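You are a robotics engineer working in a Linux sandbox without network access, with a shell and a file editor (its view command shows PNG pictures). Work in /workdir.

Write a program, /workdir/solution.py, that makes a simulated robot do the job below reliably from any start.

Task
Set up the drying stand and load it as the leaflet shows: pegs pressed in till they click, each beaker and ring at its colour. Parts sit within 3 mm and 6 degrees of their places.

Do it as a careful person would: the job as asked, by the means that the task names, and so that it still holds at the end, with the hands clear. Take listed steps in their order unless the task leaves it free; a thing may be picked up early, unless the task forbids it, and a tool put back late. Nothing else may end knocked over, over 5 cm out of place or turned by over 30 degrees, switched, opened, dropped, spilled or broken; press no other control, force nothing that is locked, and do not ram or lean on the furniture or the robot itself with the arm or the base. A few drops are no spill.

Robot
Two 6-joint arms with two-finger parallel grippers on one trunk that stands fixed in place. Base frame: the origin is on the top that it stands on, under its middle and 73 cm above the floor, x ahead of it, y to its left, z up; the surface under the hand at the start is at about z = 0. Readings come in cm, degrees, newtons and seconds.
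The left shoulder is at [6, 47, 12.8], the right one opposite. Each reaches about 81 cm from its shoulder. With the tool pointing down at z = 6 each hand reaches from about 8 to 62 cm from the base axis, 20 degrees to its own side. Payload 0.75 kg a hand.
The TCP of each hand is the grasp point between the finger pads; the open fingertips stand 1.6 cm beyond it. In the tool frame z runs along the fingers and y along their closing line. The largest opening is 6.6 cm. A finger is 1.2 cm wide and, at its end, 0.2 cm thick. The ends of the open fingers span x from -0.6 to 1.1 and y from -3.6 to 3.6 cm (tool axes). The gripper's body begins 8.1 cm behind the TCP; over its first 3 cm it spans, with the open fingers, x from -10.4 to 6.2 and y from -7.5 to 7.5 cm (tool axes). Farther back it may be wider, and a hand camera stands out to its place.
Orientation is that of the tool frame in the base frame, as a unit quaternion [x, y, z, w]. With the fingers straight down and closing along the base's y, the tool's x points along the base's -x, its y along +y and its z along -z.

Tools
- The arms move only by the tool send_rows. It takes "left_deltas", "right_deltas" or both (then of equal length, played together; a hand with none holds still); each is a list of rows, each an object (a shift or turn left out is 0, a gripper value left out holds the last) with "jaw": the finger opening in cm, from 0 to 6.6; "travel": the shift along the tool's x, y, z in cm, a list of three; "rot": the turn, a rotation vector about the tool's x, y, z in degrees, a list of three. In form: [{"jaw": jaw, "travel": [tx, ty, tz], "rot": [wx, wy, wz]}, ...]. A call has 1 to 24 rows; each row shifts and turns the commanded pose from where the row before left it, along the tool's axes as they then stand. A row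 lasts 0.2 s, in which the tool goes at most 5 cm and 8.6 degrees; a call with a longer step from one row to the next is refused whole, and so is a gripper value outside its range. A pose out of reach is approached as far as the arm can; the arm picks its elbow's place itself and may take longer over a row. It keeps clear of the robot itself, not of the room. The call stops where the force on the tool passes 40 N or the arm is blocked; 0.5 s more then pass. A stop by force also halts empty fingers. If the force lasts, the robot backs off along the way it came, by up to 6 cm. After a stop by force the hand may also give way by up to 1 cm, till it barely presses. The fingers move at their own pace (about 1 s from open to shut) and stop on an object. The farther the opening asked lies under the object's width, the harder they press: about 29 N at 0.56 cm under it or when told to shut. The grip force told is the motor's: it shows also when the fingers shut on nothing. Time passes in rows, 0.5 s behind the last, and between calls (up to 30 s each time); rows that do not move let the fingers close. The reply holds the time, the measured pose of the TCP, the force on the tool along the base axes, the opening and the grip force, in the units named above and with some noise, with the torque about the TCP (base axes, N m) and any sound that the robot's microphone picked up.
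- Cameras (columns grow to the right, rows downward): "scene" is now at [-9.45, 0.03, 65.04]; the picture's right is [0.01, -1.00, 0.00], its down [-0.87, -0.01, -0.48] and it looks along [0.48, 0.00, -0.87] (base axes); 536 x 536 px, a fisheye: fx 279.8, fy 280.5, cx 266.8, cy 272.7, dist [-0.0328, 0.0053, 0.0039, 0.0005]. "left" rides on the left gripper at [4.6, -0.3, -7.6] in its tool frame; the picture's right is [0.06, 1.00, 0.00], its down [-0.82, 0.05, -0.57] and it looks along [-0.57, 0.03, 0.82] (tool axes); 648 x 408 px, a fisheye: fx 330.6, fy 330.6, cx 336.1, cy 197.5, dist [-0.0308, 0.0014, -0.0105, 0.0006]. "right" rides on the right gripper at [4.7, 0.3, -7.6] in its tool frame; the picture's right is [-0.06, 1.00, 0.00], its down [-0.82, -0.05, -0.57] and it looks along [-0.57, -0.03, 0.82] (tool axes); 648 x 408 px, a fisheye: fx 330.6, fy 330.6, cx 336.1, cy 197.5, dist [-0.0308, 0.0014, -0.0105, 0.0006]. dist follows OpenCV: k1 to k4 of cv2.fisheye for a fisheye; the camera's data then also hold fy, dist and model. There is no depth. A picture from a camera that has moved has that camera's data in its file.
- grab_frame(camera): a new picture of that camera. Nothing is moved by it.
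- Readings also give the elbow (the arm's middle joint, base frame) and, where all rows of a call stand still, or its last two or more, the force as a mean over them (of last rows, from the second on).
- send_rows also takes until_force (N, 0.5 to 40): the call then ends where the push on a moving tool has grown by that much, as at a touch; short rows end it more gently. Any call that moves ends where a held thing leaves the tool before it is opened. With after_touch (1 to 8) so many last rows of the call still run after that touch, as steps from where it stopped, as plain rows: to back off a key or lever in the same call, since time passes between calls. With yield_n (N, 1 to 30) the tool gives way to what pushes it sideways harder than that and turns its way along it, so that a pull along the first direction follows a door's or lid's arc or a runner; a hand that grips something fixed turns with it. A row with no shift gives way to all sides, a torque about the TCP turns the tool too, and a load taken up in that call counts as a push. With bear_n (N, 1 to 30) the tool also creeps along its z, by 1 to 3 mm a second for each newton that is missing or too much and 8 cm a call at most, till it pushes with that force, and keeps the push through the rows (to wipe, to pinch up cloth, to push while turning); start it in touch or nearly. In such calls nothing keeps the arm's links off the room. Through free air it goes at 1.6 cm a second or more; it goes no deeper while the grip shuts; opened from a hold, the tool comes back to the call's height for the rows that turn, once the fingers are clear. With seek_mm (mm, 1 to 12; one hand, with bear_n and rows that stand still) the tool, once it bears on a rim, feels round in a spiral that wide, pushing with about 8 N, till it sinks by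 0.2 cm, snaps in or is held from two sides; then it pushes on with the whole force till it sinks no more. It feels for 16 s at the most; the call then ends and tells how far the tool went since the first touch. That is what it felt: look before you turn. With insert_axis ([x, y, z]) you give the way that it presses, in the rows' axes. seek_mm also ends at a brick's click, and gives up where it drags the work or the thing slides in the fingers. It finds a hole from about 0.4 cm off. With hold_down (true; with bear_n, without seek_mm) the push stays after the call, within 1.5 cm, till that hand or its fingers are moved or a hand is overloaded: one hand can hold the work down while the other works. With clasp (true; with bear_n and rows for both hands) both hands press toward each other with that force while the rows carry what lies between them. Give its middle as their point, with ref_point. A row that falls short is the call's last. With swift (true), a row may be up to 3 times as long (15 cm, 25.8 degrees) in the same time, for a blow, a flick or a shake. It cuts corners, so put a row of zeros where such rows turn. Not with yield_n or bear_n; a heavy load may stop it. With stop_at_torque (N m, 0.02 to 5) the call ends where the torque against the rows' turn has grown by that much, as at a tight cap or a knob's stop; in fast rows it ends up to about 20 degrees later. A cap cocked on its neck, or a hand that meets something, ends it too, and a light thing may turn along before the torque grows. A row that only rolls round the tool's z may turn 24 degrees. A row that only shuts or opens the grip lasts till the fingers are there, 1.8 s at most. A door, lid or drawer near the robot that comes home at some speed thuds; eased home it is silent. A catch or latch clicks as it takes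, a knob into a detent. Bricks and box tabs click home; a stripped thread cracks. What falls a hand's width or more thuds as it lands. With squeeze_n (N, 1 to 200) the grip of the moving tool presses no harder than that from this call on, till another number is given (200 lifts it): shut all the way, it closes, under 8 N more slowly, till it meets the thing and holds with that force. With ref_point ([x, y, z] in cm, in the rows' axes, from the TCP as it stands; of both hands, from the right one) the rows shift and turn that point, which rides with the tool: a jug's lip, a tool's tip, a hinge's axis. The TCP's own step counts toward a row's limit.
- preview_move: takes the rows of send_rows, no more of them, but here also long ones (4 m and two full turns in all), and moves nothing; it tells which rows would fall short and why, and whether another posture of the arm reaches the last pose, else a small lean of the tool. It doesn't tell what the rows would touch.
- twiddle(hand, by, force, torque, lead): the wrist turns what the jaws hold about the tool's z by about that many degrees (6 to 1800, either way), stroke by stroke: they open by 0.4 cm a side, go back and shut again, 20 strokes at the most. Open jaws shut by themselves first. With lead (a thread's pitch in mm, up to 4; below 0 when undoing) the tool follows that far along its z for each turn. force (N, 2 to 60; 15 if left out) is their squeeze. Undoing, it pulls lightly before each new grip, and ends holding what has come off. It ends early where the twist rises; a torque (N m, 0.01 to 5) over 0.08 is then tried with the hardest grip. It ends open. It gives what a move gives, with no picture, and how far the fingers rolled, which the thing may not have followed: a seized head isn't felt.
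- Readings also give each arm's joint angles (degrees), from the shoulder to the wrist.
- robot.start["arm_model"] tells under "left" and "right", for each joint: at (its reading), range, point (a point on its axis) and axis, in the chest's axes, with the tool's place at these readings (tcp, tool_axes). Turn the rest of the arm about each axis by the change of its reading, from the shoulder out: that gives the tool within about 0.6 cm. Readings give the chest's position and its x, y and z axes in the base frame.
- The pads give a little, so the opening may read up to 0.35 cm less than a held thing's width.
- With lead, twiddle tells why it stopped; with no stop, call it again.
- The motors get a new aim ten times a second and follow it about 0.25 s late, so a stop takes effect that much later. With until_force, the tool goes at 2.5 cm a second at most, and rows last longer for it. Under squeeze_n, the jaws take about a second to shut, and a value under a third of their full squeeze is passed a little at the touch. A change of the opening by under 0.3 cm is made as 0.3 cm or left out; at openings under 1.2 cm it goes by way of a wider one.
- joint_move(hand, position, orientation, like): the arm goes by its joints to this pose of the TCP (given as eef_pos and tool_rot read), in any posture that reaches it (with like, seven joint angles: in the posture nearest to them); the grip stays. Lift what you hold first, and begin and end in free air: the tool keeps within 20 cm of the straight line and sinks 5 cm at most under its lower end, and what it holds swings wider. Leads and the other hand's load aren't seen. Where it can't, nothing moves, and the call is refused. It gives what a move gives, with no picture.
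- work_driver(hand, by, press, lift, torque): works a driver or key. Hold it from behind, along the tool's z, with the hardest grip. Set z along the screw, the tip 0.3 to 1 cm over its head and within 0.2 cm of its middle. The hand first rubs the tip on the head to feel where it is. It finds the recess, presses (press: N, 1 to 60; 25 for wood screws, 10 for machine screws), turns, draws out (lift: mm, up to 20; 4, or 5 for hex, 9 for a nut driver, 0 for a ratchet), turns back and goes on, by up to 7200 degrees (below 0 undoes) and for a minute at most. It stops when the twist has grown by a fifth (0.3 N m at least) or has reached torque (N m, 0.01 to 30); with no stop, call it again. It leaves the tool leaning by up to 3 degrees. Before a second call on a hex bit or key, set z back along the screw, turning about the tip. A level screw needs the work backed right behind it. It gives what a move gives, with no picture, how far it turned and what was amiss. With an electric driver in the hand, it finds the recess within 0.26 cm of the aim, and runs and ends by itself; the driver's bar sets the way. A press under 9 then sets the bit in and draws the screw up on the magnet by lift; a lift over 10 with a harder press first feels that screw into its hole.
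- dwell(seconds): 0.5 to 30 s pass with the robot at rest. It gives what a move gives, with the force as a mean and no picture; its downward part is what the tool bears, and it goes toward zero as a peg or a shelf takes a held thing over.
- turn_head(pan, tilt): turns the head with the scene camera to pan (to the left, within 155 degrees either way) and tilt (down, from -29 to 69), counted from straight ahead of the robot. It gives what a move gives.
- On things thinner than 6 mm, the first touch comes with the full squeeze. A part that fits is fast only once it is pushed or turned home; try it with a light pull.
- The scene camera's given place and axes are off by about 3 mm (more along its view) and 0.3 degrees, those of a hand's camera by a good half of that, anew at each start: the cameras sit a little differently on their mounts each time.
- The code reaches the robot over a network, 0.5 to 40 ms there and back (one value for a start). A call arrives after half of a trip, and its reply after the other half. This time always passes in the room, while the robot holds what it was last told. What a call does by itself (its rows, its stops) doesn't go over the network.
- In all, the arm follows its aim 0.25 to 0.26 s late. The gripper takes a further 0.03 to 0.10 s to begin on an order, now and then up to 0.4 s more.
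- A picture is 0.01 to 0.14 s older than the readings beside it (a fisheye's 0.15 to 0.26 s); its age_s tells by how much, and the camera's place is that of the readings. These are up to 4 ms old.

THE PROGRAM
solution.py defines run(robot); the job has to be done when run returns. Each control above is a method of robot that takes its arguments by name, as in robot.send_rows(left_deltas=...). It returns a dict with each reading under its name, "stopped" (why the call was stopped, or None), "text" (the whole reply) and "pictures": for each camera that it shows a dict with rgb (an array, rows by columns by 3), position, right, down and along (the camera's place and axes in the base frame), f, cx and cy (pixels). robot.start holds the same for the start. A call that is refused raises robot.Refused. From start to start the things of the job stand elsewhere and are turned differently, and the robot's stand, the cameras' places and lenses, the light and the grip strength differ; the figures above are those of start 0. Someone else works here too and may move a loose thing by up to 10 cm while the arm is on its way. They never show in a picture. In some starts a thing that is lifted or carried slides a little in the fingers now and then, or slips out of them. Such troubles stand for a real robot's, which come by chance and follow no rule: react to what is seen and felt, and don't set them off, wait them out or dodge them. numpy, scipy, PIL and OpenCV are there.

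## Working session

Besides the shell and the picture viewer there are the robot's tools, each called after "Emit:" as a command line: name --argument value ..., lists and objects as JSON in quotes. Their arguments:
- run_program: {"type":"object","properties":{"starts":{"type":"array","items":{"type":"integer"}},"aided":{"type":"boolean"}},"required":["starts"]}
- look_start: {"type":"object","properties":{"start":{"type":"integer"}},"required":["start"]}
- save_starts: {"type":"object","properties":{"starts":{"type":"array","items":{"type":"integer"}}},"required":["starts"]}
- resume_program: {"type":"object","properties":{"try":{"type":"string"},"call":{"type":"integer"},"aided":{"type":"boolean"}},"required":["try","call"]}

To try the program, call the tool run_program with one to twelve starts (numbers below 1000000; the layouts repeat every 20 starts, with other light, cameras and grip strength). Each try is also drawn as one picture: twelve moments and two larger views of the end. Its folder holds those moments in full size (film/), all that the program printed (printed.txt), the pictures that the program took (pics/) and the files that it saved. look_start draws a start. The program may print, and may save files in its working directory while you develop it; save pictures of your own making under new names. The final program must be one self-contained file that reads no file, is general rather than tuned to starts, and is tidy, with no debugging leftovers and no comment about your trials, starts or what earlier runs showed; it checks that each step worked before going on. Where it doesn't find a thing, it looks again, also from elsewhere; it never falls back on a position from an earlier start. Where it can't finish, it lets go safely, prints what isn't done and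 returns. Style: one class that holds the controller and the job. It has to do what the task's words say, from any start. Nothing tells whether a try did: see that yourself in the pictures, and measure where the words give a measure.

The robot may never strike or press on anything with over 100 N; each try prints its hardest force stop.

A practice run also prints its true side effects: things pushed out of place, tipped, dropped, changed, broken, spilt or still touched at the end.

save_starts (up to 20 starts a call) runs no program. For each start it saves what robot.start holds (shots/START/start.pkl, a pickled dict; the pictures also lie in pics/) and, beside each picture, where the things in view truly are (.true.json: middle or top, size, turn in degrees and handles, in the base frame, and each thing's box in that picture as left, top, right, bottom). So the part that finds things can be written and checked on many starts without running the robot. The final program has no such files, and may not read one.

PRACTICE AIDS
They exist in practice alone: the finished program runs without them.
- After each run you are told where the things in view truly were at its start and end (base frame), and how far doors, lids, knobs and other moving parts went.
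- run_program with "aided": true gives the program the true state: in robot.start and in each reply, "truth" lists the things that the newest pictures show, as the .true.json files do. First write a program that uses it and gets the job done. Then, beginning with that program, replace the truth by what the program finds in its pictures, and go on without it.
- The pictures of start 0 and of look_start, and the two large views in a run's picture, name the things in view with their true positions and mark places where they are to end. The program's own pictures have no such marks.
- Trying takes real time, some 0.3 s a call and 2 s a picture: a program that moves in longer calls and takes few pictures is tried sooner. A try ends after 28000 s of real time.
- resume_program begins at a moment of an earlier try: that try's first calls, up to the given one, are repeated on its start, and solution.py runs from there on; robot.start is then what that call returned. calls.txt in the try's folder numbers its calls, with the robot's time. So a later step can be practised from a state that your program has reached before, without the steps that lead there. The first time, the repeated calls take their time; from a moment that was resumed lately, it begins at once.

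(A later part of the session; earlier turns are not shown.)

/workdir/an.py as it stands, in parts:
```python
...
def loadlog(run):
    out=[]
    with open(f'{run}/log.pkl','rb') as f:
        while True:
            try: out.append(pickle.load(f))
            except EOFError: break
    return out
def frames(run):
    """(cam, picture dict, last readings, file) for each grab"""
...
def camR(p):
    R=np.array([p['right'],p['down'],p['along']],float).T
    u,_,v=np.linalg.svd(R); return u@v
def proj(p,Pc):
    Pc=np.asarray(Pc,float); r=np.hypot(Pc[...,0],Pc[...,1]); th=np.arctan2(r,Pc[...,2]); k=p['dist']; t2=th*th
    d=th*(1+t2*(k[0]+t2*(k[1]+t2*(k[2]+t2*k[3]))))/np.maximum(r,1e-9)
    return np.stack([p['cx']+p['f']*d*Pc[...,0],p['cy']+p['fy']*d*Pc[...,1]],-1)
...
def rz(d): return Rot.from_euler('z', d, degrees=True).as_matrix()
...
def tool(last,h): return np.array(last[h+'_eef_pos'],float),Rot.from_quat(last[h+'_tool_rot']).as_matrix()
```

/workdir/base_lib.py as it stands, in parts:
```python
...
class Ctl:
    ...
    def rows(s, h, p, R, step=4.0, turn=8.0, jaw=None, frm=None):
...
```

View /workdir/v/a.png

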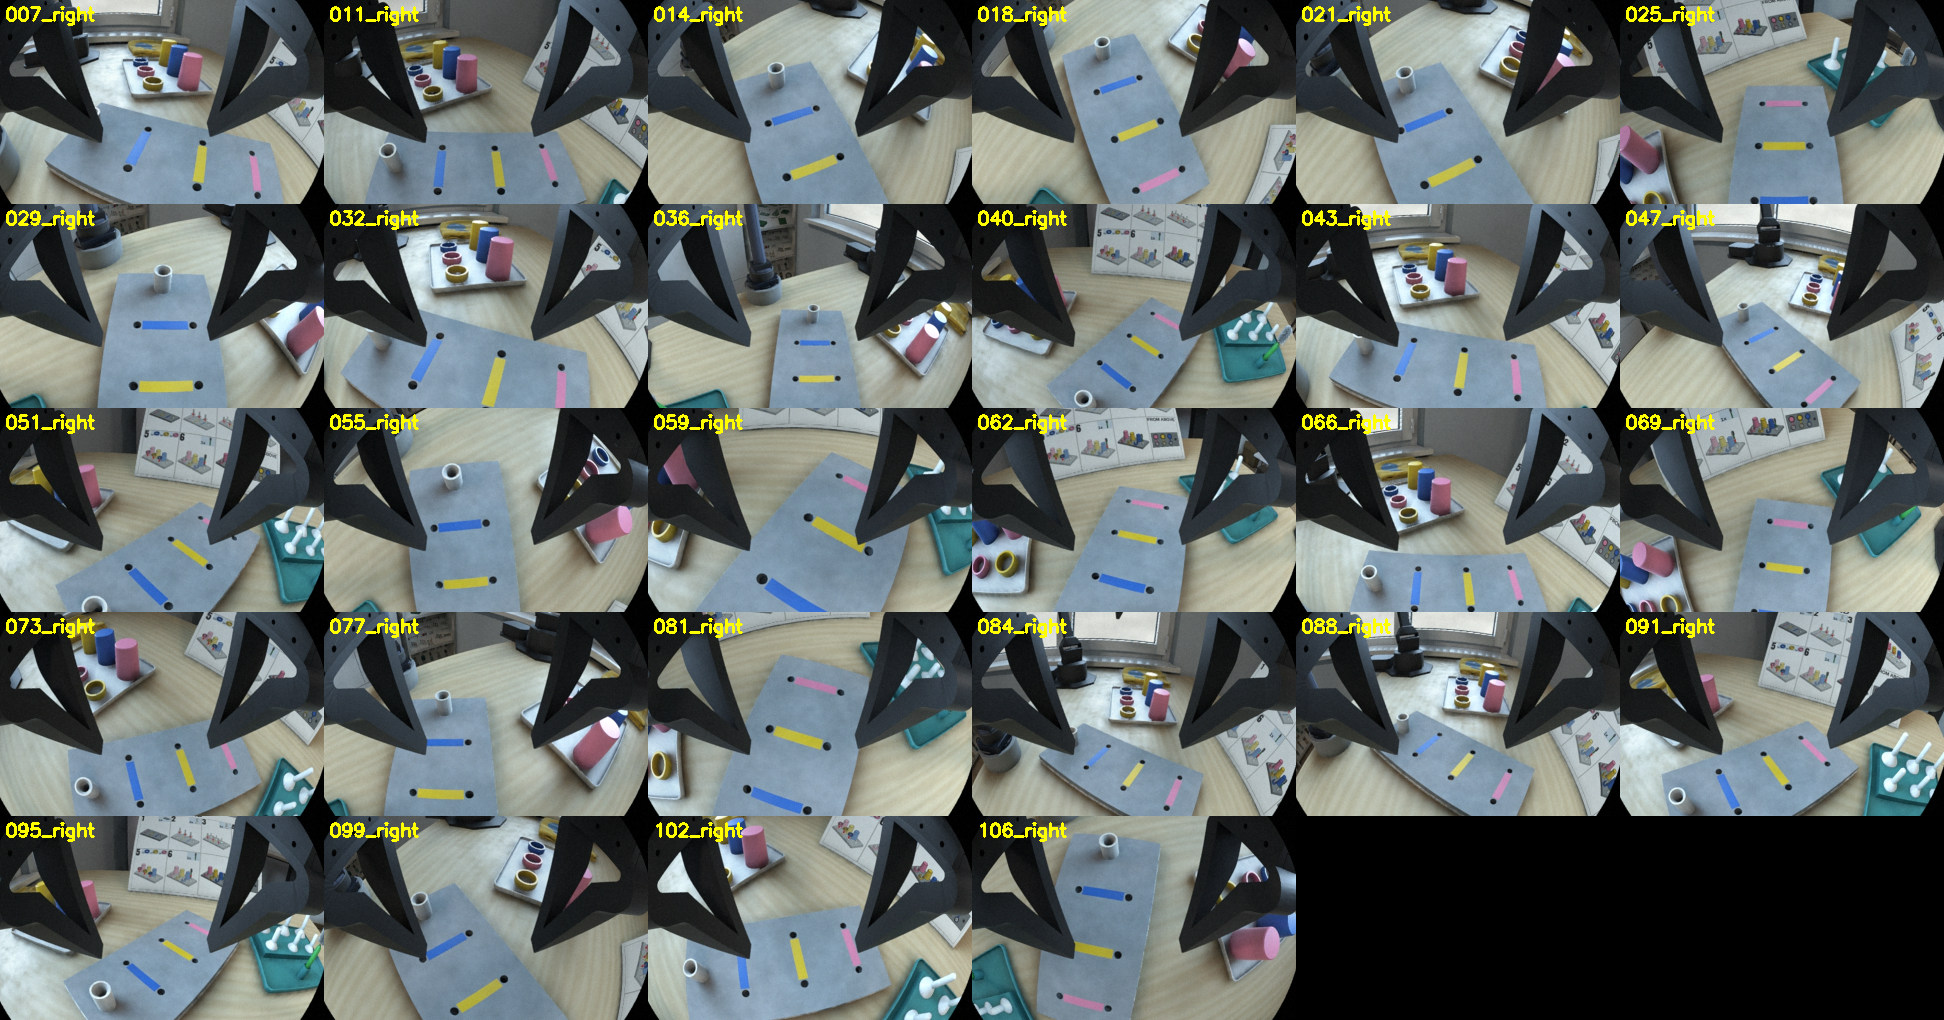

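View /workdir/v/b.png

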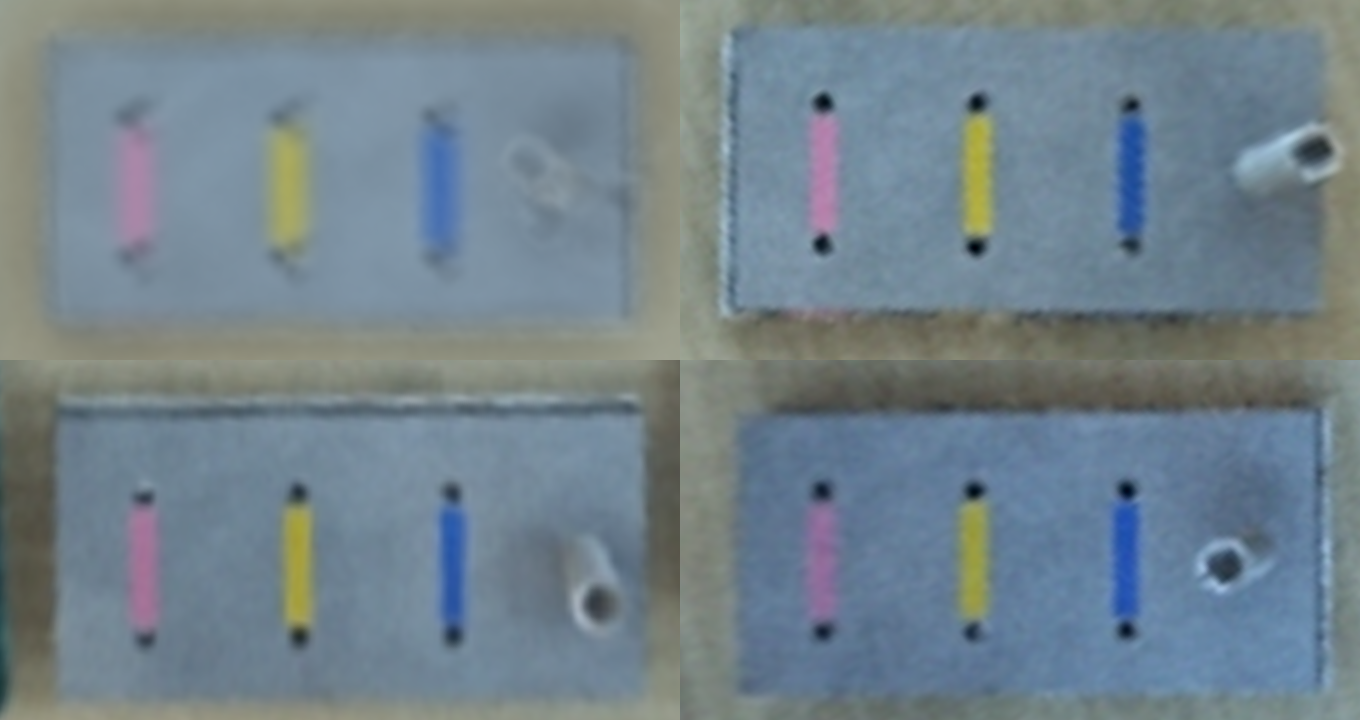

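```bash
cd /workdir; cat > t2.py <<'EOF'
from an import *
from scipy.optimize import least_squares
import itertools
def blobs(rgb):
    g=cv2.GaussianBlur(rgb.astype(np.float32).max(2),(0,0),0.7)
    bg=cv2.morphologyEx(g,cv2.MORPH_CLOSE,cv2.getStructuringElement(cv2.MORPH_ELLIPSE,(35,35)))
    m=((g<0.68*bg)&(bg>70)).astype(np.uint8)
    cs,_=cv2.findContours(m,cv2.RETR_EXTERNAL,cv2.CHAIN_APPROX_NONE); out=[]
    for c in cs:
        if len(c)<12: continue
        (x,y),(a,b),t=cv2.fitEllipse(c); A=cv2.contourArea(c)
        if 4<a and b<32 and b/a<2.4 and A>0.9*np.pi*a*b/4: out.append((x,y,b))
    return np.array(out)
H=np.array([[x,y,0] for y in (3.6,-3.6) for x in (-10.1,-2.4,5.3)])
res={}
for run in ('runs/003_start0','runs/003_start12'):
    fr=frames(run); T=loadlog(run)[0][3]['truth'][0]
    Rb=rz(T['yaw']); cb=np.r_[T['centre'][:2],1.8]; W=H@Rb.T+cb
    L=[]
    for cam,p,last,f,_ in fr:
        if cam=='scene': continue
        b=blobs(p['rgb'])
        if len(b)<4: continue
        R=camR(p); c=np.array(p['position'])
        pr=proj(p,(W-c)@R); best=None
        for i in range(6):
            for j in range(len(b)):
                o=b[j,:2]-pr[i]
                if np.linalg.norm(o)>50: continue
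                D=np.linalg.norm(pr[:,None]+o-b[None,:,:2],axis=2); sc=np.maximum(0,22-D.min(1)).sum()
                if best is None or sc>best[0]: best=(sc,D)
        if best is None: continue
        D=best[1]; idx=np.where(D.min(1)<22)[0]; uv=b[D.argmin(1)[idx],:2]
        if len(idx)<4: continue
        fn=lambda x:(proj(p,(W[idx]-c-x[:3])@(Rot.from_rotvec(x[3:]).as_matrix()@R))-uv).ravel()
        s=least_squares(fn,np.zeros(6)); e=np.sqrt(np.mean(s.fun**2))
        if e>1: continue
        dR=Rot.from_rotvec(s.x[3:]).as_matrix(); tp,tR=tool(last,cam)
        dt=c+s.x[:3]+dR@(tp-c)-tp
        print(f[-13:],len(idx),round(e,2),'dcam',s.x[:3],'dtcp',dt,'rot',np.degrees(s.x[3:]),'toolrot',np.degrees(tR.T@s.x[3:]),last[cam+'_joint angles'])
        L.append((cam,{k:v for k,v in p.items() if k!='rgb'},last,idx,uv,f))
    res[run]=(L,T,loadlog(run)[0][3]['arm_model'])
pickle.dump(res,open('v/holes.pkl','wb'))
EOF
python3 t2.py | cut -c1-200 | awk 'NR%2==0'
```

```text
011_right.png 4 0.11 dcam [-0.22 -0.6  -0.72] dtcp [-0.4   0.08 -0.25] rot [-0.03 -6.14  8.75] toolrot [ 1.96 -3.92 -9.75] [70.7, 8.8, 0.0, 95.6, -6.7, 60.0, 23.6]
018_right.png 5 0.24 dcam [-0.62  0.44  0.25] dtcp [-0.36  0.09  0.11] rot [-1.25 -4.13  7.53] toolrot [ 4.23  3.2  -6.86] [65.7, 25.9, 0.0, 67.5, -8.9, 92.6, -55.6]
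036_right.png 4 0.01 dcam [-0.54  1.02  0.57] dtcp [-0.42  0.18 -0.06] rot [-1.82 -5.49  6.98] toolrot [-0.6   5.39 -7.27] [49.2, 21.4, 0.0, 65.3, 18.5, 93.8, -94.1]
043_right.png 4 0.01 dcam [-0.15 -0.33 -0.73] dtcp [-0.45  0.13 -0.39] rot [-0.41 -6.47  8.61] toolrot [  2.83  -2.74 -10.04] [66.4, 5.5, 0.0, 101.3, -2.0, 54.6, 5.2]
051_right.png 5 0.19 dcam [-0.69 -0.51 -0.13] dtcp [-0.43  0.39  0.34] rot [-0.72 -4.28  8.62] toolrot [-0.66 -4.1  -8.71] [78.8, 22.9, 0.0, 77.8, -13.6, 74.5, 71.4]
062_right.png 6 0.23 dcam [-0.98 -0.29 -0.09] dtcp [-0.3   0.37  0.28] rot [-0.7  -3.6   7.88] toolrot [-1.56 -3.58 -7.76] [76.3, 29.2, 0.0, 64.0, -6.9, 87.5, 97.2]
069_right.png 4 0.19 dcam [-0.07 -0.55 -0.08] dtcp [ 0.43 -0.12  0.02] rot [ 0.71 -2.36  6.71] toolrot [-0.25 -1.72 -6.93] [58.5, 31.4, 0.0, 50.6, 12.3, 98.2, 87.2]
081_right.png 5 0.44 dcam [-1.21 -0.47 -0.76] dtcp [-0.39 -0.01 -0.56] rot [ 0.63 -4.58  8.1 ] toolrot [ 0.1  -4.27 -8.29] [59.8, 29.6, 0.0, 68.6, 14.9, 86.0, 77.5]
088_right.png 6 0.2 dcam [-0.08 -0.04 -0.35] dtcp [-0.42 -0.15 -0.51] rot [-1.6  -6.41  7.73] toolrot [ 3.19  1.34 -9.56] [53.9, -5.3, 0.0, 106.9, 13.2, 61.0, -38.6]
095_right.png 5 0.24 dcam [-0.75 -0.61 -0.12] dtcp [-0.48  0.36  0.38] rot [-0.62 -4.36  8.66] toolrot [-1.44 -4.27 -8.61] [85.1, 18.0, 0.0, 83.3, -17.3, 75.9, 81.6]
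106_right.png 5 0.41 dcam [-0.5   1.36  0.43] dtcp [-0.18  0.72  0.37] rot [-3.53 -2.32  7.  ] toolrot [ 0.84  3.61 -7.29] [73.6, 41.9, 0.0, 46.4, -23.8, 95.1, -82.4]
/119_left.png 6 0.42 dcam [-0.11  0.91  0.2 ] dtcp [-0.35  0.33  0.66] rot [-3.37  3.93  3.15] toolrot [ 0.76 -5.11 -3.16] [63.7, 38.4, 0.0, 47.9, 2.9, 92.7, -65.1]
/133_left.png 4 0.0 dcam [-0.08  1.01  0.21] dtcp [-0.53  0.41  0.49] rot [-3.64  4.4   3.52] toolrot [ 2.68 -5.38 -2.98] [73.7, 34.0, 0.0, 60.5, -9.2, 94.4, -46.7]
/140_left.png 5 0.55 dcam [-0.19  0.71  0.14] dtcp [-0.55  0.15  0.49] rot [-2.73  4.14  3.79] toolrot [ 0.74 -4.88 -3.82] [70.3, 31.7, 0.0, 66.3, -5.6, 82.8, -71.3]
/147_left.png 6 0.25 dcam [-0.63 -0.55  1.01] dtcp [-1.08 -0.24  0.62] rot [-0.21  3.74  3.07] toolrot [-0.57  3.76 -3.  ] [81.6, 32.8, 0.0, 47.0, -14.6, 98.1, 79.2]
/154_left.png 6 0.18 dcam [-0.79  0.24  0.91] dtcp [-0.82  0.45  0.69] rot [-1.46  4.31  4.09] toolrot [ 2.39  1.57 -5.41] [76.2, 6.8, 0.0, 99.5, -11.7, 53.9, 30.2]
/160_left.png 4 0.43 dcam [-0.1   0.25  0.31] dtcp [-0.43 -0.24  0.72] rot [-1.58  3.83  3.28] toolrot [-0.88 -4.12 -3.19] [64.8, 37.9, 0.0, 56.7, 6.6, 86.7, -100.3]
/167_left.png 5 0.41 dcam [-0.59 -0.4   0.64] dtcp [-1.   -0.08  0.3 ] rot [-0.52  3.19  3.74] toolrot [-0.59  3.13 -3.77] [75.1, 37.2, 0.0, 53.9, -12.4, 85.3, 80.4]
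/174_left.png 5 0.19 dcam [-0.16  0.72  0.25] dtcp [-0.1   0.26  0.84] rot [-3.33  4.19  3.6 ] toolrot [ 0.82 -4.83 -4.2 ] [54.4, 16.2, 0.0, 82.5, 19.7, 71.8, -66.5]
/180_left.png 6 0.11 dcam [-0.29  0.76  0.34] dtcp [-0.18  0.43  0.81] rot [-3.41  3.88  3.55] toolrot [ 1.78 -3.96 -4.51] [51.1, 9.1, 0.0, 88.2, 17.3, 68.6, -51.7]
/187_left.png 6 0.26 dcam [-0.34  0.51  0.56] dtcp [-0.5   0.32  0.66] rot [-2.61  4.    3.68] toolrot [ 4.2  -1.25 -4.15] [63.6, 23.0, 0.0, 75.4, 0.8, 75.7, -8.7]
/193_left.png 5 0.21 dcam [-0.17  1.28  0.01] dtcp [-0.55  0.61  0.38] rot [-4.08  4.05  3.21] toolrot [ 1.   -5.69 -3.16] [70.0, 28.3, 0.0, 60.3, -7.6, 95.0, -60.1]
/200_left.png 6 0.19 dcam [-0.16  0.95  0.21] dtcp [-0.09  0.39  0.88] rot [-3.63  3.74  3.5 ] toolrot [-1.04 -5.2  -3.36] [47.7, 19.7, 0.0, 74.4, 24.8, 83.5, -85.5]
221_right.png 4 0.25 dcam [-1.5  -1.1  -0.77] dtcp [-0.72 -0.43 -0.22] rot [ 0.24 -6.16  7.19] toolrot [-0.24 -6.12 -7.23] [62.9, 19.6, 0.0, 67.4, -0.1, 92.5, 62.4]
011_right.png 6 0.39 dcam [ 0.31 -1.02  0.24] dtcp [ 0.24 -1.03  0.18] rot [-1.4  -0.67  1.7 ] toolrot [ 0.89  0.62 -2.04] [69.7, 13.7, 0.0, 88.6, -6.4, 62.3, 23.0]
018_right.png 5 0.13 dcam [ 0.26 -1.13  0.17] dtcp [ 0.4  -1.21  0.12] rot [-0.41 -1.19  0.68] toolrot [ 0.93  0.96 -0.5 ] [65.3, 32.7, 0.0, 56.1, -9.2, 97.5, -56.3]
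024_right.png 4 0.35 dcam [ 0.42 -0.74 -0.03] dtcp [ 0.45 -0.96 -0.13] rot [-0.89 -0.82  1.46] toolrot [-0.34  1.23 -1.4 ] [63.2, 33.3, 0.0, 62.5, 4.7, 85.0, -80.5]
031_right.png 6 0.12 dcam [ 0.44 -1.04 -0.13] dtcp [ 0.44 -1.26 -0.28] rot [-1.16 -0.72  1.11] toolrot [-0.83  1.25 -0.92] [49.7, 27.2, 0.0, 55.7, 18.2, 96.9, -91.7]
038_right.png 6 0.25 dcam [ 0.43 -0.91  0.1 ] dtcp [ 0.3  -0.96 -0.04] rot [-1.7  -0.67  1.98] toolrot [ 0.69  1.17 -2.32] [65.6, 10.6, 0.0, 94.6, -1.6, 56.3, 4.7]
045_right.png 6 0.26 dcam [-0.13 -0.37  0.23] dtcp [-0.01 -0.49  0.33] rot [-2.02 -1.16  0.92] toolrot [ 1.89 -0.77 -1.44] [77.7, 27.9, 0.0, 69.1, -13.1, 77.3, 69.8]
052_right.png 5 0.23 dcam [-0.23  0.1  -0.12] dtcp [-0.04 -0.22  0.13] rot [-2.94 -1.38  0.46] toolrot [ 2.18 -2.35 -0.67] [75.1, 37.5, 0.0, 51.8, -6.3, 92.3, 95.9]
059_right.png 5 0.47 dcam [ 0.03 -0.33 -0.03] dtcp [ 0.11 -0.61  0.03] rot [-2.27 -0.33  1.46] toolrot [ 2.33 -1.05 -0.92] [59.6, 32.8, 0.0, 59.7, 14.5, 89.4, 78.8]
066_right.png 5 0.12 dcam [ 0.58 -1.04 -0.13] dtcp [ 0.37 -1.17 -0.32] rot [-1.63 -0.5   2.12] toolrot [-0.23  1.59 -2.19] [54.4, -0.8, 0.0, 101.7, 12.6, 61.4, -37.0]
073_right.png 6 0.24 dcam [-0.22 -0.37  0.45] dtcp [-0.09 -0.46  0.59] rot [-1.85 -1.32  0.84] toolrot [ 1.66 -1.08 -1.39] [83.6, 22.9, 0.0, 75.5, -17.3, 78.2, 79.4]
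081_right.png 6 0.2 dcam [-0.32 -0.2   0.48] dtcp [-0.17 -0.33  0.71] rot [-1.72 -1.64  0.19] toolrot [ 1.5  -1.62 -0.89] [89.5, 23.8, 0.0, 67.2, -24.3, 88.7, 89.5]
088_right.png 5 0.17 dcam [ 0.51 -1.05  0.04] dtcp [ 0.38 -1.2  -0.11] rot [-1.36 -0.67  1.82] toolrot [ 0.22  1.37 -1.92] [63.1, 10.5, 0.0, 88.9, 7.2, 68.2, -28.1]
095_right.png 4 0.33 dcam [ 0.03 -0.26  0.21] dtcp [ 0.12 -0.52  0.27] rot [-2.78 -0.66  1.14] toolrot [ 2.77 -0.47 -1.25] [67.3, 29.5, 0.0, 64.9, -2.4, 85.2, 63.2]
102_right.png 4 0.29 dcam [ 0.41 -0.89  0.07] dtcp [ 0.29 -0.98 -0.03] rot [-1.26 -0.43  2.03] toolrot [ 0.58  1.06 -2.11] [66.2, 27.3, 0.0, 75.2, 0.6, 71.7, -6.4]
/116_left.png 4 0.47 dcam [-0.44 -0.26  0.34] dtcp [-0.09 -0.54  0.4 ] rot [-1.89 -2.09  0.99] toolrot [-2.45 -0.72 -1.56] [71.0, 30.5, 0.0, 66.6, -9.0, 92.0, -46.2]
/123_left.png 4 0.37 dcam [-0.73 -0.46  0.58] dtcp [-0.25 -0.66  0.51] rot [-1.11 -3.03  1.24] toolrot [-2.67  1.63 -1.46] [67.9, 28.5, 0.0, 71.5, -5.7, 80.6, -71.1]
/130_left.png 6 0.57 dcam [-0.39 -0.87  0.13] dtcp [-0.21 -0.71  0.17] rot [ 0.8  -1.34  1.61] toolrot [ 0.03 -1.43 -1.73] [56.6, 40.6, 0.0, 54.1, 19.8, 95.4, 63.8]
/140_left.png 6 0.5 dcam [-0.38 -0.47  0.6 ] dtcp [-0.13 -0.63  0.69] rot [-1.47 -1.34  1.73] toolrot [-0.4  -1.42 -2.18] [72.3, 57.5, 0.0, 14.5, -12.2, 124.9, -12.4]
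/147_left.png 5 0.15 dcam [-0.77 -0.25  0.16] dtcp [-0.63 -0.39  0.45] rot [-2.02 -1.22  0.36] toolrot [ 0.23 -2.33 -0.5 ] [75.0, 2.7, 0.0, 103.5, -13.1, 52.9, 32.2]
/153_left.png 4 0.32 dcam [-0.48 -0.75  0.72] dtcp [-0.06 -0.81  0.45] rot [ 0.42 -3.05  1.39] toolrot [-0.72  3.02 -1.32] [62.0, 34.4, 0.0, 62.8, 6.6, 84.2, -100.5]
/160_left.png 4 0.25 dcam [-0.56 -0.72  0.71] dtcp [-0.47 -0.83  0.79] rot [-1.91 -1.01  0.9 ] toolrot [ 1.77 -0.79 -1.31] [73.0, 33.4, 0.0, 61.1, -12.4, 82.3, 81.2]
/167_left.png 5 0.41 dcam [-0.69  0.15 -0.05] dtcp [-0.28  0.   -0.05] rot [-0.76 -2.17  1.8 ] toolrot [-2.79  0.19 -0.84] [51.5, 13.4, 0.0, 86.5, 19.8, 70.8, -67.4]
/174_left.png 6 0.41 dcam [-0.58 -0.19  0.04] dtcp [-0.23 -0.34  0.18] rot [-1.36 -2.03  1.06] toolrot [-2.16 -1.35 -0.79] [63.7, 18.7, 0.0, 86.4, 3.7, 68.6, -28.1]
/180_left.png 5 0.33 dcam [-0.93  0.2   0.11] dtcp [-0.43 -0.03  0.34] rot [-2.1  -2.97  1.68] toolrot [-1.92 -2.99 -1.85] [64.1, 29.8, 0.0, 56.1, -0.4, 99.2, -6.2]
/187_left.png 5 0.49 dcam [-0.66  0.03  0.03] dtcp [-0.24 -0.11  0.07] rot [-0.87 -2.26  1.65] toolrot [-2.77 -0.1  -0.93] [54.9, 15.9, 0.0, 83.9, 13.3, 71.2, -57.1]
/193_left.png 5 0.51 dcam [-0.74 -0.31  0.26] dtcp [-0.44 -0.36  0.31] rot [-0.62 -2.38  1.5 ] toolrot [ 2.32 -1.43 -0.93] [54.0, 26.8, 0.0, 66.0, 16.2, 87.7, 92.2]
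/200_left.png 5 0.25 dcam [-0.46 -0.02  0.24] dtcp [-0.23 -0.2   0.4 ] rot [-2.04 -1.56  1.18] toolrot [ 1.23 -2.28 -1.13] [65.6, 25.7, 0.0, 67.1, 1.4, 88.6, 40.5]
```

```bash
cd /workdir; cat > kin.py <<'EOF'
from an import *
class Arm:
    def __init__(s, m, chest=(0,0,12.8)):
        k=[0,1,3,4,5,6]
        s.at=np.radians(np.array(m['at'])[k]); s.pt=np.array(m['point'])[k]+chest; s.ax=np.array(m['axis'])[k]; s.ax/=np.linalg.norm(s.ax,axis=1)[:,None]
        s.p=np.array(m['tcp'])+chest; u,_,v=np.linalg.svd(np.array(m['tool_axes']).T); s.R=u@v
    def fk(s,q):
        R=np.eye(3); t=np.zeros(3); P=[];A=[]
        for i in range(6):
            P.append(R@s.pt[i]+t); A.append(R@s.ax[i])
            Q=Rot.from_rotvec(s.ax[i]*(q[i]-s.at[i])).as_matrix()
            t=t+R@(s.pt[i]-Q@s.pt[i]); R=R@Q
        return R@s.p+t,R@s.R,np.array(P),np.array(A)
    def jac(s,q):
        p,R,P,A=s.fk(q); return np.vstack([np.cross(A,p-P).T,A.T])
    def ik(s,p,R,q):
        q=q.copy()
        for _ in range(6):
            a,B,_,_=s.fk(q); e=np.r_[p-a,Rot.from_matrix(R@B.T).as_rotvec()]
            q+=np.linalg.solve(s.jac(q),e)
        return q
def qof(last,h): return np.radians(np.array(last[h+'_joint angles'])[[0,1,3,4,5,6]])
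EOF
cat > t3.py <<'EOF'
from kin import *
from scipy.optimize import least_squares
res=pickle.load(open('v/holes.pkl','rb'))
H=np.array([[x,y,0] for y in (3.6,-3.6) for x in (-10.1,-2.4,5.3)])
for run,(L,T,am) in res.items():
  Rb=rz(T['yaw']); cb=np.r_[T['centre'][:2],1.8]; W=H@Rb.T+cb
  for h in ('right','left'):
    arm=Arm(am[h]); D=[l for l in L if l[0]==h]
    pre=[]
    for cam,p,last,idx,uv,f in D:
        q=qof(last,h); tp,tR=tool(last,h); a,B,P,A=arm.fk(q)
        J=arm.jac(q); 
        com=[(P[1]+P[2])/2,(P[2]+P[4])/2,P[4]+(a-P[4])*.5]
        g=np.array([sum(np.cross(c-P[j],[0,0,-1])@A[j] for c in com[{1:0,2:1,3:2,4:2}[j]:]) for j in (1,2,3,4)])/50
        F=np.r_[last[h+'_ft_force'],np.array(last[h+'_moment'])*100]; tau=J.T@F/100
        pre.append((p,tp,tR,J,g,tau,idx,uv,camR(p),np.array(p['position'])))
    print(run,h,len(D),'fk err',np.std([arm.fk(qof(l[2],h))[0]-tool(l[2],h)[0] for l in D],0), 'mount',np.mean([e[2].T@(e[9]-e[1]) for e in pre],0),np.std([e[2].T@(e[9]-e[1]) for e in pre],0))
    for use in ('q','qb','qbt','qbtm','qbtmg','qbtmgf'):
        def fn(x):
            r=[]
            for p,tp,tR,J,g,tau,idx,uv,R,c in pre:
                dq=x[:6].copy()
                if 'g' in use: dq[1:5]+=x[18:22]*g
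                if 'f' in use: dq+=x[22:28]*tau
                d=J@np.radians(dq)
                dR=np.eye(3)
                for i in range(6): dR=dR@Rot.from_rotvec(J[3:,i]*np.radians(dq[i])).as_matrix()
                t=tp+d[:3]
                if 'b' in use: t=t+x[6:9]; dR=Rot.from_rotvec(np.radians(x[9:12])).as_matrix()@dR
                if 't' in use: t=t+tR@x[12:15]
                R2=dR@R; c2=t+dR@(c-tp)
                if 'm' in use: R2=R2@Rot.from_rotvec(np.radians(x[15:18])).as_matrix()
                r.append((proj(p,(W[idx]-c2)@R2)-uv).ravel())
            return np.r_[np.concatenate(r),x*0.02]
        s=least_squares(fn,np.zeros(28))
        print('  ',use,'rms',round(np.sqrt(np.mean(s.fun[:-28]**2)),2),s.x[:6],s.x[6:12],s.x[12:15],s.x[15:18],s.x[18:22],s.x[22:])
EOF
python3 t3.py
```

```text
runs/003_start0 right 23 fk err [0.03 0.02 0.02] mount [ 4.64  0.26 -7.71] [0.02 0.02 0.02]
   q rms 0.88 [ 2.27  0.2   0.03 -4.43 -0.69 -5.47] [0. 0. 0. 0. 0. 0.] [0. 0. 0.] [0. 0. 0.] [0. 0. 0. 0.] [0. 0. 0. 0. 0. 0.]
   qb rms 0.61 [ 1.39 -0.59 -0.11 -4.3  -0.78 -5.82] [-0.73  0.04 -0.73 -0.2  -0.02  0.4 ] [0. 0. 0.] [0. 0. 0.] [0. 0. 0. 0.] [0. 0. 0. 0. 0. 0.]
   qbt rms 0.54 [ 1.85 -0.82  0.01 -4.3  -0.84 -5.46] [-0.34 -0.12 -0.73 -0.35  0.02  0.26] [0.01 0.05 0.12] [0. 0. 0.] [0. 0. 0. 0.] [0. 0. 0. 0. 0. 0.]
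   qbtm rms 0.5 [ 1.87 -0.9  -0.07 -4.37 -0.85 -1.86] [-0.32 -0.12 -0.81 -0.52  0.3  -0.03] [ 0.15 -0.34  0.2 ] [-0.42  2.37 -3.08] [0. 0. 0. 0.] [0. 0. 0. 0. 0. 0.]
   qbtmg rms 0.49 [ 1.84 -0.74  0.82 -4.34 -0.83 -3.2 ] [-0.38 -0.17 -0.99 -0.61  0.26  0.01] [ 0.12 -0.24  0.12] [-0.35  1.62 -1.98] [-0.11 -1.15 -1.16  0.49] [0. 0. 0. 0. 0. 0.]
   qbtmgf rms 0.48 [ 1.89 -0.75  0.97 -4.34 -0.77 -4.23] [-0.31 -0.16 -1.08 -0.53  0.26  0.03] [ 0.12 -0.14  0.02] [-0.33  0.97 -1.09] [-0.11 -1.28 -1.82 -0.29] [-0.02  0.01 -0.    0.04 -0.    1.87]
runs/003_start0 left 25 fk err [0.03 0.02 0.03] mount [ 4.55 -0.38 -7.48] [0.02 0.02 0.02]
   q rms 1.77 [-0.85 -1.05  0.87  3.85 -0.3   2.5 ] [0. 0. 0. 0. 0. 0.] [0. 0. 0.] [0. 0. 0.] [0. 0. 0. 0.] [0. 0. 0. 0. 0. 0.]
   qb rms 1.28 [-0.35 -1.36  0.18  3.67 -0.74  2.27] [ 0.07  0.72 -0.59  0.57  0.5   0.71] [0. 0. 0.] [0. 0. 0.] [0. 0. 0. 0.] [0. 0. 0. 0. 0. 0.]
   qbt rms 0.61 [-1.47 -0.26 -0.11  3.58 -0.37  1.46] [-0.92  0.18 -0.02 -0.03  0.33  0.36] [ 0.1   0.15 -0.38] [0. 0. 0.] [0. 0. 0. 0.] [0. 0. 0. 0. 0. 0.]
   qbtm rms 0.56 [-1.54 -0.29 -0.21  3.56 -0.36 -4.56] [-0.96  0.14 -0.09  0.24  0.58  0.25] [ 0.21 -0.42 -0.33] [-0.43  3.67 -4.82] [0. 0. 0. 0.] [0. 0. 0. 0. 0. 0.]
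   qbtmg rms 0.56 [-1.53  0.07  0.77  3.51 -0.32 -2.67] [-0.98  0.17 -0.07  0.19  0.6   0.27] [ 0.22 -0.27 -0.36] [-0.44  2.57 -3.26] [-0.12 -1.24 -0.29  0.92] [0. 0. 0. 0. 0. 0.]
   qbtmgf rms 0.55 [-1.54  0.06  0.21  3.53 -0.38 -1.81] [-0.99  0.19 -0.03  0.27  0.61  0.33] [ 0.23 -0.19 -0.33] [-0.45  2.03 -2.5 ] [-0.1  -0.62 -0.51  0.89] [ 0.01 -0.01  0.01  0.03 -0.01 -0.92]
runs/003_start12 right 29 fk err [0.02 0.02 0.03] mount [ 4.64  0.26 -7.71] [0.01 0.02 0.02]
   q rms 1.68 [ 0.32 -0.29  0.99 -2.09  0.45 -0.59] [0. 0. 0. 0. 0. 0.] [0. 0. 0.] [0. 0. 0.] [0. 0. 0. 0.] [0. 0. 0. 0. 0. 0.]
   qb rms 1.35 [ 0.9  -0.84  0.41 -2.31  0.34 -0.57] [ 0.22 -0.64 -0.79 -0.2   0.45 -0.41] [0. 0. 0.] [0. 0. 0.] [0. 0. 0. 0.] [0. 0. 0. 0. 0. 0.]
   qbt rms 0.6 [ 1.32 -0.06 -0.28 -2.53  1.2  -0.32] [ 0.63 -0.52 -0.31  0.06  0.72 -0.49] [ 0.26 -0.03 -0.18] [0. 0. 0.] [0. 0. 0. 0.] [0. 0. 0. 0. 0. 0.]
   qbtm rms 0.6 [ 1.3  -0.07 -0.26 -2.55  1.16 -4.07] [ 0.62 -0.5  -0.32 -0.01  0.83 -0.46] [ 0.32  0.3  -0.17] [-0.16 -2.24  3.03] [0. 0. 0. 0.] [0. 0. 0. 0. 0. 0.]
   qbtmg rms 0.58 [ 1.28  0.14  0.59 -2.56  1.12 -1.71] [ 0.54 -0.62 -0.5  -0.25  0.95 -0.55] [ 0.29  0.1  -0.26] [-0.12 -0.79  1.01] [-0.06 -1.32 -1.98  1.68] [0. 0. 0. 0. 0. 0.]
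   qbtmgf rms 0.57 [ 1.33  0.09  0.54 -2.62  1.18 -2.51] [ 0.58 -0.6  -0.58 -0.24  1.03 -0.66] [ 0.3   0.15 -0.31] [-0.12 -1.19  1.61] [-0.05 -1.27 -2.86  0.97] [-0.02 -0.01  0.01  0.04 -0.01 -2.33]
runs/003_start12 left 26 fk err [0.03 0.02 0.03] mount [ 4.54 -0.37 -7.48] [0.01 0.02 0.01]
   q rms 1.56 [ 1.34 -0.31  0.32 -1.92 -1.67  2.86] [0. 0. 0. 0. 0. 0.] [0. 0. 0.] [0. 0. 0.] [0. 0. 0. 0.] [0. 0. 0. 0. 0. 0.]
   qb rms 1.37 [ 1.03 -2.06  0.56 -2.08 -1.61  2.06] [-0.25 -0.13 -1.33  0.51  0.61  0.56] [0. 0. 0.] [0. 0. 0.] [0. 0. 0. 0.] [0. 0. 0. 0. 0. 0.]
   qbt rms 0.64 [ 0.49 -0.88  0.27 -2.03 -1.38  1.7 ] [-0.67 -0.46 -0.6  -0.02  0.36  0.32] [ 0.21  0.04 -0.34] [0. 0. 0.] [0. 0. 0. 0.] [0. 0. 0. 0. 0. 0.]
   qbtm rms 0.62 [ 0.48 -0.92  0.25 -2.07 -1.41  4.38] [-0.67 -0.47 -0.63  0.12  0.57  0.32] [ 0.33  0.19 -0.29] [-0.27 -1.42  2.27] [0. 0. 0. 0.] [0. 0. 0. 0. 0. 0.]
   qbtmg rms 0.59 [ 0.46 -0.38  2.52 -2.11 -1.43 -1.31] [-0.73 -0.39 -0.86  0.23  0.63  0.27] [ 0.27 -0.25 -0.46] [-0.24  1.87 -2.4 ] [-0.27 -2.77 -2.08  1.43] [0. 0. 0. 0. 0. 0.]
   qbtmgf rms 0.57 [ 0.47 -0.59  2.41 -2.01 -1.47  1.98] [-0.68 -0.38 -0.97  0.36  0.62  0.16] [ 0.28 -0.01 -0.47] [-0.21  0.05  0.19] [-0.23 -2.58 -2.01  1.04] [-0.02 -0.05  0.01  0.01 -0.01  1.38]
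```

```bash
cd /workdir; cat > t4.py <<'EOF'
from kin import *
import sys
import PIL.Image, PIL.ImageDraw
for run in ('runs/003_start0','runs/003_start12'):
  log=loadlog(run); st=log[0][3]
  for h in ('right','left'):
    arm=Arm(st['arm_model'][h]); p,R=tool(st,h); R=np.diag([-1.,1,-1]); rows=[]
    qprev=qof(st,h)
    for n,name,kw,d in log[1:]:
        if name=='send_rows' and h+'_deltas' in kw:
            for r in kw[h+'_deltas']:
                p0,R0=p,R
                p=p+R@np.array(r['travel']); R=R@Rot.from_rotvec(r['rot'],degrees=True).as_matrix()
            if 'reach' in d['text']: print('reach',n)
            q=qof(d,h); qc=arm.ik(p,R,q); qb=arm.ik(p0,R0,q); qm=arm.ik(*tool(d,h),q)
            d2=[l for l in log if l[0]==n+1][0]
            if d2[1]!='dwell': continue
            d2=d2[3]
            qm2=arm.ik(*tool(d2,h),q)
            F=np.r_[d2[h+'_ft_force'],np.array(d2[h+'_moment'])*100]; tau=arm.jac(q).T@F/100
            rows.append((np.degrees(qc-qm2),np.degrees(qc-qb),tau,np.degrees(qm2-qm),np.degrees(q)))
    E,Dn,Tau,Cr,Q=map(np.array,zip(*rows))
    print(run,h)
    for j in range(6):
        pos=Dn[:,j]>0.5; neg=Dn[:,j]<-0.5
        k=np.polyfit(E[:,j],Tau[:,j],1)
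        print(j,'pos %.2f+-%.2f'%(E[pos,j].mean(),E[pos,j].std()),'neg %.2f+-%.2f'%(E[neg,j].mean(),E[neg,j].std()),'tau pos %.2f+-%.2f neg %.2f+-%.2f'%(Tau[pos,j].mean(),Tau[pos,j].std(),Tau[neg,j].mean(),Tau[neg,j].std()),'k',k,'res %.2f'%np.std(Tau[:,j]-np.polyval(k,E[:,j])),'creep %.3f'%Cr[:,j].std())
    if h=='right' and run.endswith('t0'):
        for e,dn,t,c,q in rows: print(e,dn,t)
EOF
python3 t4.py
```

```text
runs/003_start0 right
0 pos 0.02+-0.15 neg -0.13+-0.09 tau pos -0.34+-0.41 neg 0.38+-0.39 k [-0.74 -0.06] res 0.46 creep 0.037
1 pos -0.11+-0.32 neg -1.39+-0.33 tau pos 0.63+-0.60 neg -0.05+-0.58 k [0.46 0.63] res 0.64 creep 0.056
2 pos 1.02+-0.30 neg 0.48+-0.43 tau pos -3.27+-0.91 neg 2.80+-0.91 k [-3.5   3.11] res 2.48 creep 0.129
3 pos 0.07+-0.15 neg -0.15+-0.13 tau pos -0.04+-0.09 neg 0.13+-0.18 k [-0.36  0.  ] res 0.14 creep 0.115
4 pos -1.11+-0.26 neg -1.39+-0.23 tau pos 1.36+-1.61 neg -1.93+-1.51 k [1.03 1.57] res 2.11 creep 0.154
5 pos 0.43+-0.23 neg 0.03+-0.23 tau pos 0.00+-0.02 neg 0.00+-0.03 k [-0.  0.] res 0.02 creep 0.153
[ 0.2   0.38  0.04  0.   -1.7   0.33] [ 1.34  4.38 -1.81  0.77 -4.58 -6.04] [-0.09  0.43  2.72 -0.1   1.73 -0.06]
[ 0.04  0.32 -0.07 -0.06 -1.01  0.49] [ 0.03  1.14 -4.18 -1.12  5.37  6.55] [-0.37  0.68  3.11  0.09  1.69  0.04]
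[-0.09 -0.03  0.33 -0.08 -1.2   0.01] [-0.21  1.86 -2.82 -0.4   2.67 -7.27] [-0.31  0.22  1.82 -0.07  1.52  0.03]
[ 0.11 -0.2   0.48 -0.24 -0.9   0.37] [ 1.15  0.76 -2.38 -5.39  5.33  1.32] [-0.83  0.85  2.87 -0.02  1.81  0.  ]
[-0.22 -0.23  1.09  0.14 -1.52  0.01] [-1.    0.67  1.14  5.27 -5.5   1.29] [-0.24 -1.17 -1.25 -0.16 -0.31  0.  ]
[ 0.06 -0.5   1.   -0.02 -1.2   0.23] [ 0.18  0.38 -0.84  0.06  0.66  8.11] [-0.07 -0.17  0.61  0.05  0.55 -0.02]
[-0.18 -1.12  0.81  0.13 -1.25 -0.21] [-0.18  0.12 -0.02  0.1   0.3  -7.98] [-0.1   0.6  -0.68 -0.12 -0.97  0.01]
[ 0.04 -1.27  0.66  0.03 -1.23  0.3 ] [ 0.49 -0.5   1.02 -1.34 -1.45  8.54] [-0.16  0.06 -3.9   0.04 -2.7   0.01]
[-0.1  -0.39  0.82  0.07 -1.09 -0.38] [-1.1   1.52 -3.97  0.49  4.65 -7.57] [ 0.32 -0.12  1.11 -0.    0.98  0.04]
[ 0.1  -0.14  0.46 -0.26 -0.93  0.7 ] [ 1.12  1.8  -2.64 -0.29  2.67  8.66] [-0.33  0.93  3.56  0.14  2.38  0.  ]
[-0.3  -1.08  0.99  0.27 -1.68 -0.29] [ -2.36  -1.32   3.19   2.58  -3.74 -10.73] [ 0.39  0.25 -3.11  0.07 -1.99 -0.02]
[-0.15 -0.67  0.32  0.2  -0.96 -0.2 ] [-2.88  0.4  -2.11  2.27  4.35 -9.69] [ 0.7   1.46  1.99 -0.12  0.49 -0.02]
[-0.05  0.15  0.06 -0.05 -1.17  0.66] [ 1.41  3.58 -4.53 -0.54  3.64  8.84] [-0.94  1.13  3.71  0.13  2.22 -0.01]
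[-0.24 -0.19  0.52 -0.25 -0.92  0.07] [ 0.02  0.92 -1.63 -0.99  1.   -7.87] [-0.45  1.51  4.1   0.42  3.45 -0.02]
[-0.2  -1.66  0.76 -0.02 -1.24  0.28] [-0.17 -1.22  2.6   0.39 -2.81  7.44] [-0.25 -0.89 -4.6   0.01 -3.61 -0.03]
[-0.3  -1.59  0.81 -0.12 -1.08  0.32] [ 3.66 -1.91 -0.17 -4.08  2.16  9.32] [ 0.58  0.77 -1.47  0.23 -1.86 -0.04]
[-0.09 -1.22  0.91 -0.26 -1.21  0.15] [-1.11 -1.94  2.23  1.41 -2.02 -8.67] [ 0.61  0.1  -3.33 -0.02 -2.21 -0.04]
[-0.11 -0.88  1.63  0.02 -1.86  0.15] [-1.26  2.25 -3.73  2.33  2.36  6.44] [ 1.09  1.    3.72 -0.02  3.03  0.01]
[-0.06 -1.6   1.75  0.02 -1.6   0.09] [ 1.25 -0.37  0.99 -1.29 -0.72 -6.21] [-0.36 -0.98 -2.96 -0.11 -2.26  0.02]
[-0.14 -0.44  0.83  0.15 -1.25 -0.1 ] [-0.84  1.47 -2.03  1.01  1.02 -8.61] [ 0.54  0.97  2.76 -0.1   2.29  0.03]
[-0.18 -1.8   1.17 -0.07 -1.46  0.2 ] [-0.02 -0.65  1.29  0.4  -0.74  7.45] [-0.38 -0.32 -4.16  0.26 -3.26 -0.02]
[-0.02 -0.78  0.83  0.06 -1.27 -0.07] [ -1.5   -2.25   2.07   2.36  -1.08 -10.  ] [-0.15  0.18 -2.75  0.11 -1.69 -0.02]
[ 0.02  0.16  0.3  -0.2  -1.2   0.29] [-0.89  3.57 -2.    0.34  2.72 -5.76] [ 0.59  0.64  2.88 -0.11  1.41 -0.01]
[ 0.11  0.11  0.3  -0.26 -0.87  0.89] [ 1.4   2.77 -3.46 -0.93  3.17  8.63] [-0.33  0.4   3.22  0.29  1.98  0.01]
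[-0.09  0.23 -0.18 -0.17 -0.62  0.68] [ 4.99  3.95 -3.92 -2.53  2.62 12.25] [-0.5   0.56  2.78  0.34  1.69  0.02]
[-0.23 -0.38  0.84  0.06 -1.56  0.13] [-1.08  2.08 -3.34  0.45  2.75 -8.86] [ 0.01  0.99  3.28 -0.11  2.21  0.02]
[-0.2  -1.66  1.25  0.13 -1.1   0.61] [-0.3  -0.53  0.43  0.49  0.61  7.34] [ 0.02  0.43 -3.56 -0.01 -3.43 -0.  ]
[ 0.1  -1.32  1.07 -0.42 -0.96  0.52] [ 0.38 -0.53  1.37 -1.1  -2.44 -6.83] [ 0.96 -0.96 -3.38 -0.15 -3.04  0.02]
[ 0.13 -0.25  0.48 -0.13 -1.06 -0.04] [ 1.1   4.31 -5.21 -0.03  0.89 -6.4 ] [-0.3   1.13  3.4  -0.01  2.09  0.05]
[ 0.07 -0.31  0.58  0.08 -1.16  0.47] [-0.    0.   -0.    0.01 -0.    7.5 ] [-0.11  0.2   1.85 -0.09  1.47  0.01]
[ 0.03 -0.46  0.87 -0.05 -1.35  0.49] [-0.   0.  -0.   0.  -0.   7.5] [-0.17  0.92  3.46 -0.08  2.33  0.01]
[ 0.03 -0.46  0.87 -0.05 -1.35  0.49] [0. 0. 0. 0. 0. 0.] [ 0.02  0.78  3.05 -0.03  2.09 -0.01]
[ 0.03 -0.51  0.88  0.01 -1.12  0.11] [-0.   -0.    0.   -0.01 -0.   -7.5 ] [-0.06 -0.65 -0.34 -0.12  0.17  0.02]
runs/003_start0 left
0 pos 0.03+-0.16 neg -0.13+-0.13 tau pos -0.31+-0.33 neg -0.09+-0.71 k [-0.62 -0.19] res 0.52 creep 0.031
1 pos -0.25+-0.24 neg -1.69+-0.30 tau pos 1.48+-0.68 neg -0.13+-1.05 k [0.59 1.54] res 1.09 creep 0.136
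2 pos 1.12+-0.26 neg 0.38+-0.36 tau pos -4.18+-0.67 neg 3.52+-1.38 k [-5.86  4.5 ] res 2.68 creep 0.244
3 pos 0.30+-0.15 neg -0.14+-0.23 tau pos 0.02+-0.17 neg 0.11+-0.17 k [-0.15  0.03] res 0.20 creep 0.143
4 pos -1.03+-0.27 neg -1.31+-0.20 tau pos 1.70+-1.79 neg -2.44+-2.15 k [3.96 4.61] res 2.53 creep 0.219
5 pos 0.65+-0.35 neg 0.08+-0.33 tau pos -0.02+-0.03 neg 0.01+-0.03 k [-0.01 -0.  ] res 0.03 creep 0.125
runs/003_start12 right
0 pos 0.05+-0.08 neg -0.02+-0.10 tau pos -0.29+-0.30 neg 0.48+-0.40 k [-1.2   0.08] res 0.49 creep 0.052
1 pos -0.06+-0.23 neg -1.33+-0.20 tau pos 1.27+-0.77 neg 0.24+-0.54 k [0.76 1.16] res 0.91 creep 0.072
2 pos 0.88+-0.12 neg 0.10+-0.37 tau pos -3.70+-1.04 neg 4.09+-0.56 k [-5.85  3.73] res 2.30 creep 0.133
3 pos 0.16+-0.18 neg -0.20+-0.14 tau pos -0.11+-0.17 neg 0.22+-0.22 k [-0.77  0.03] res 0.15 creep 0.122
4 pos -0.86+-0.25 neg -1.21+-0.14 tau pos 2.42+-1.26 neg -1.76+-1.66 k [5.23 6.02] res 1.95 creep 0.134
5 pos 0.39+-0.28 neg -0.13+-0.28 tau pos -0.01+-0.01 neg 0.00+-0.02 k [-0.01 -0.  ] res 0.02 creep 0.132
reach 118
runs/003_start12 left
0 pos 166.57+-380.80 neg 7.22+-10.75 tau pos -0.15+-0.45 neg -0.34+-0.50 k [ 0.   -0.21] res 0.47 creep 0.030
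1 pos -2.96+-65.98 neg -3.42+-12.42 tau pos 0.60+-0.82 neg 0.80+-0.74 k [-0.    0.61] res 0.95 creep 0.130
2 pos 2.80+-12.31 neg -10.84+-51.73 tau pos -1.19+-3.08 neg -0.01+-3.34 k [0.01 0.11] res 3.36 creep 0.202
3 pos 196.60+-550.86 neg -715.00+-1991.74 tau pos -0.01+-0.15 neg -0.03+-0.29 k [0.   0.01] res 0.19 creep 0.146
4 pos 82.64+-251.05 neg -21.20+-48.25 tau pos -0.15+-2.30 neg 0.04+-2.49 k [ 0.   -0.17] res 2.45 creep 0.169
5 pos 592.88+-1880.43 neg -146.71+-564.72 tau pos -0.01+-0.03 neg 0.00+-0.03 k [ 0. -0.] res 0.03 creep 0.117
```

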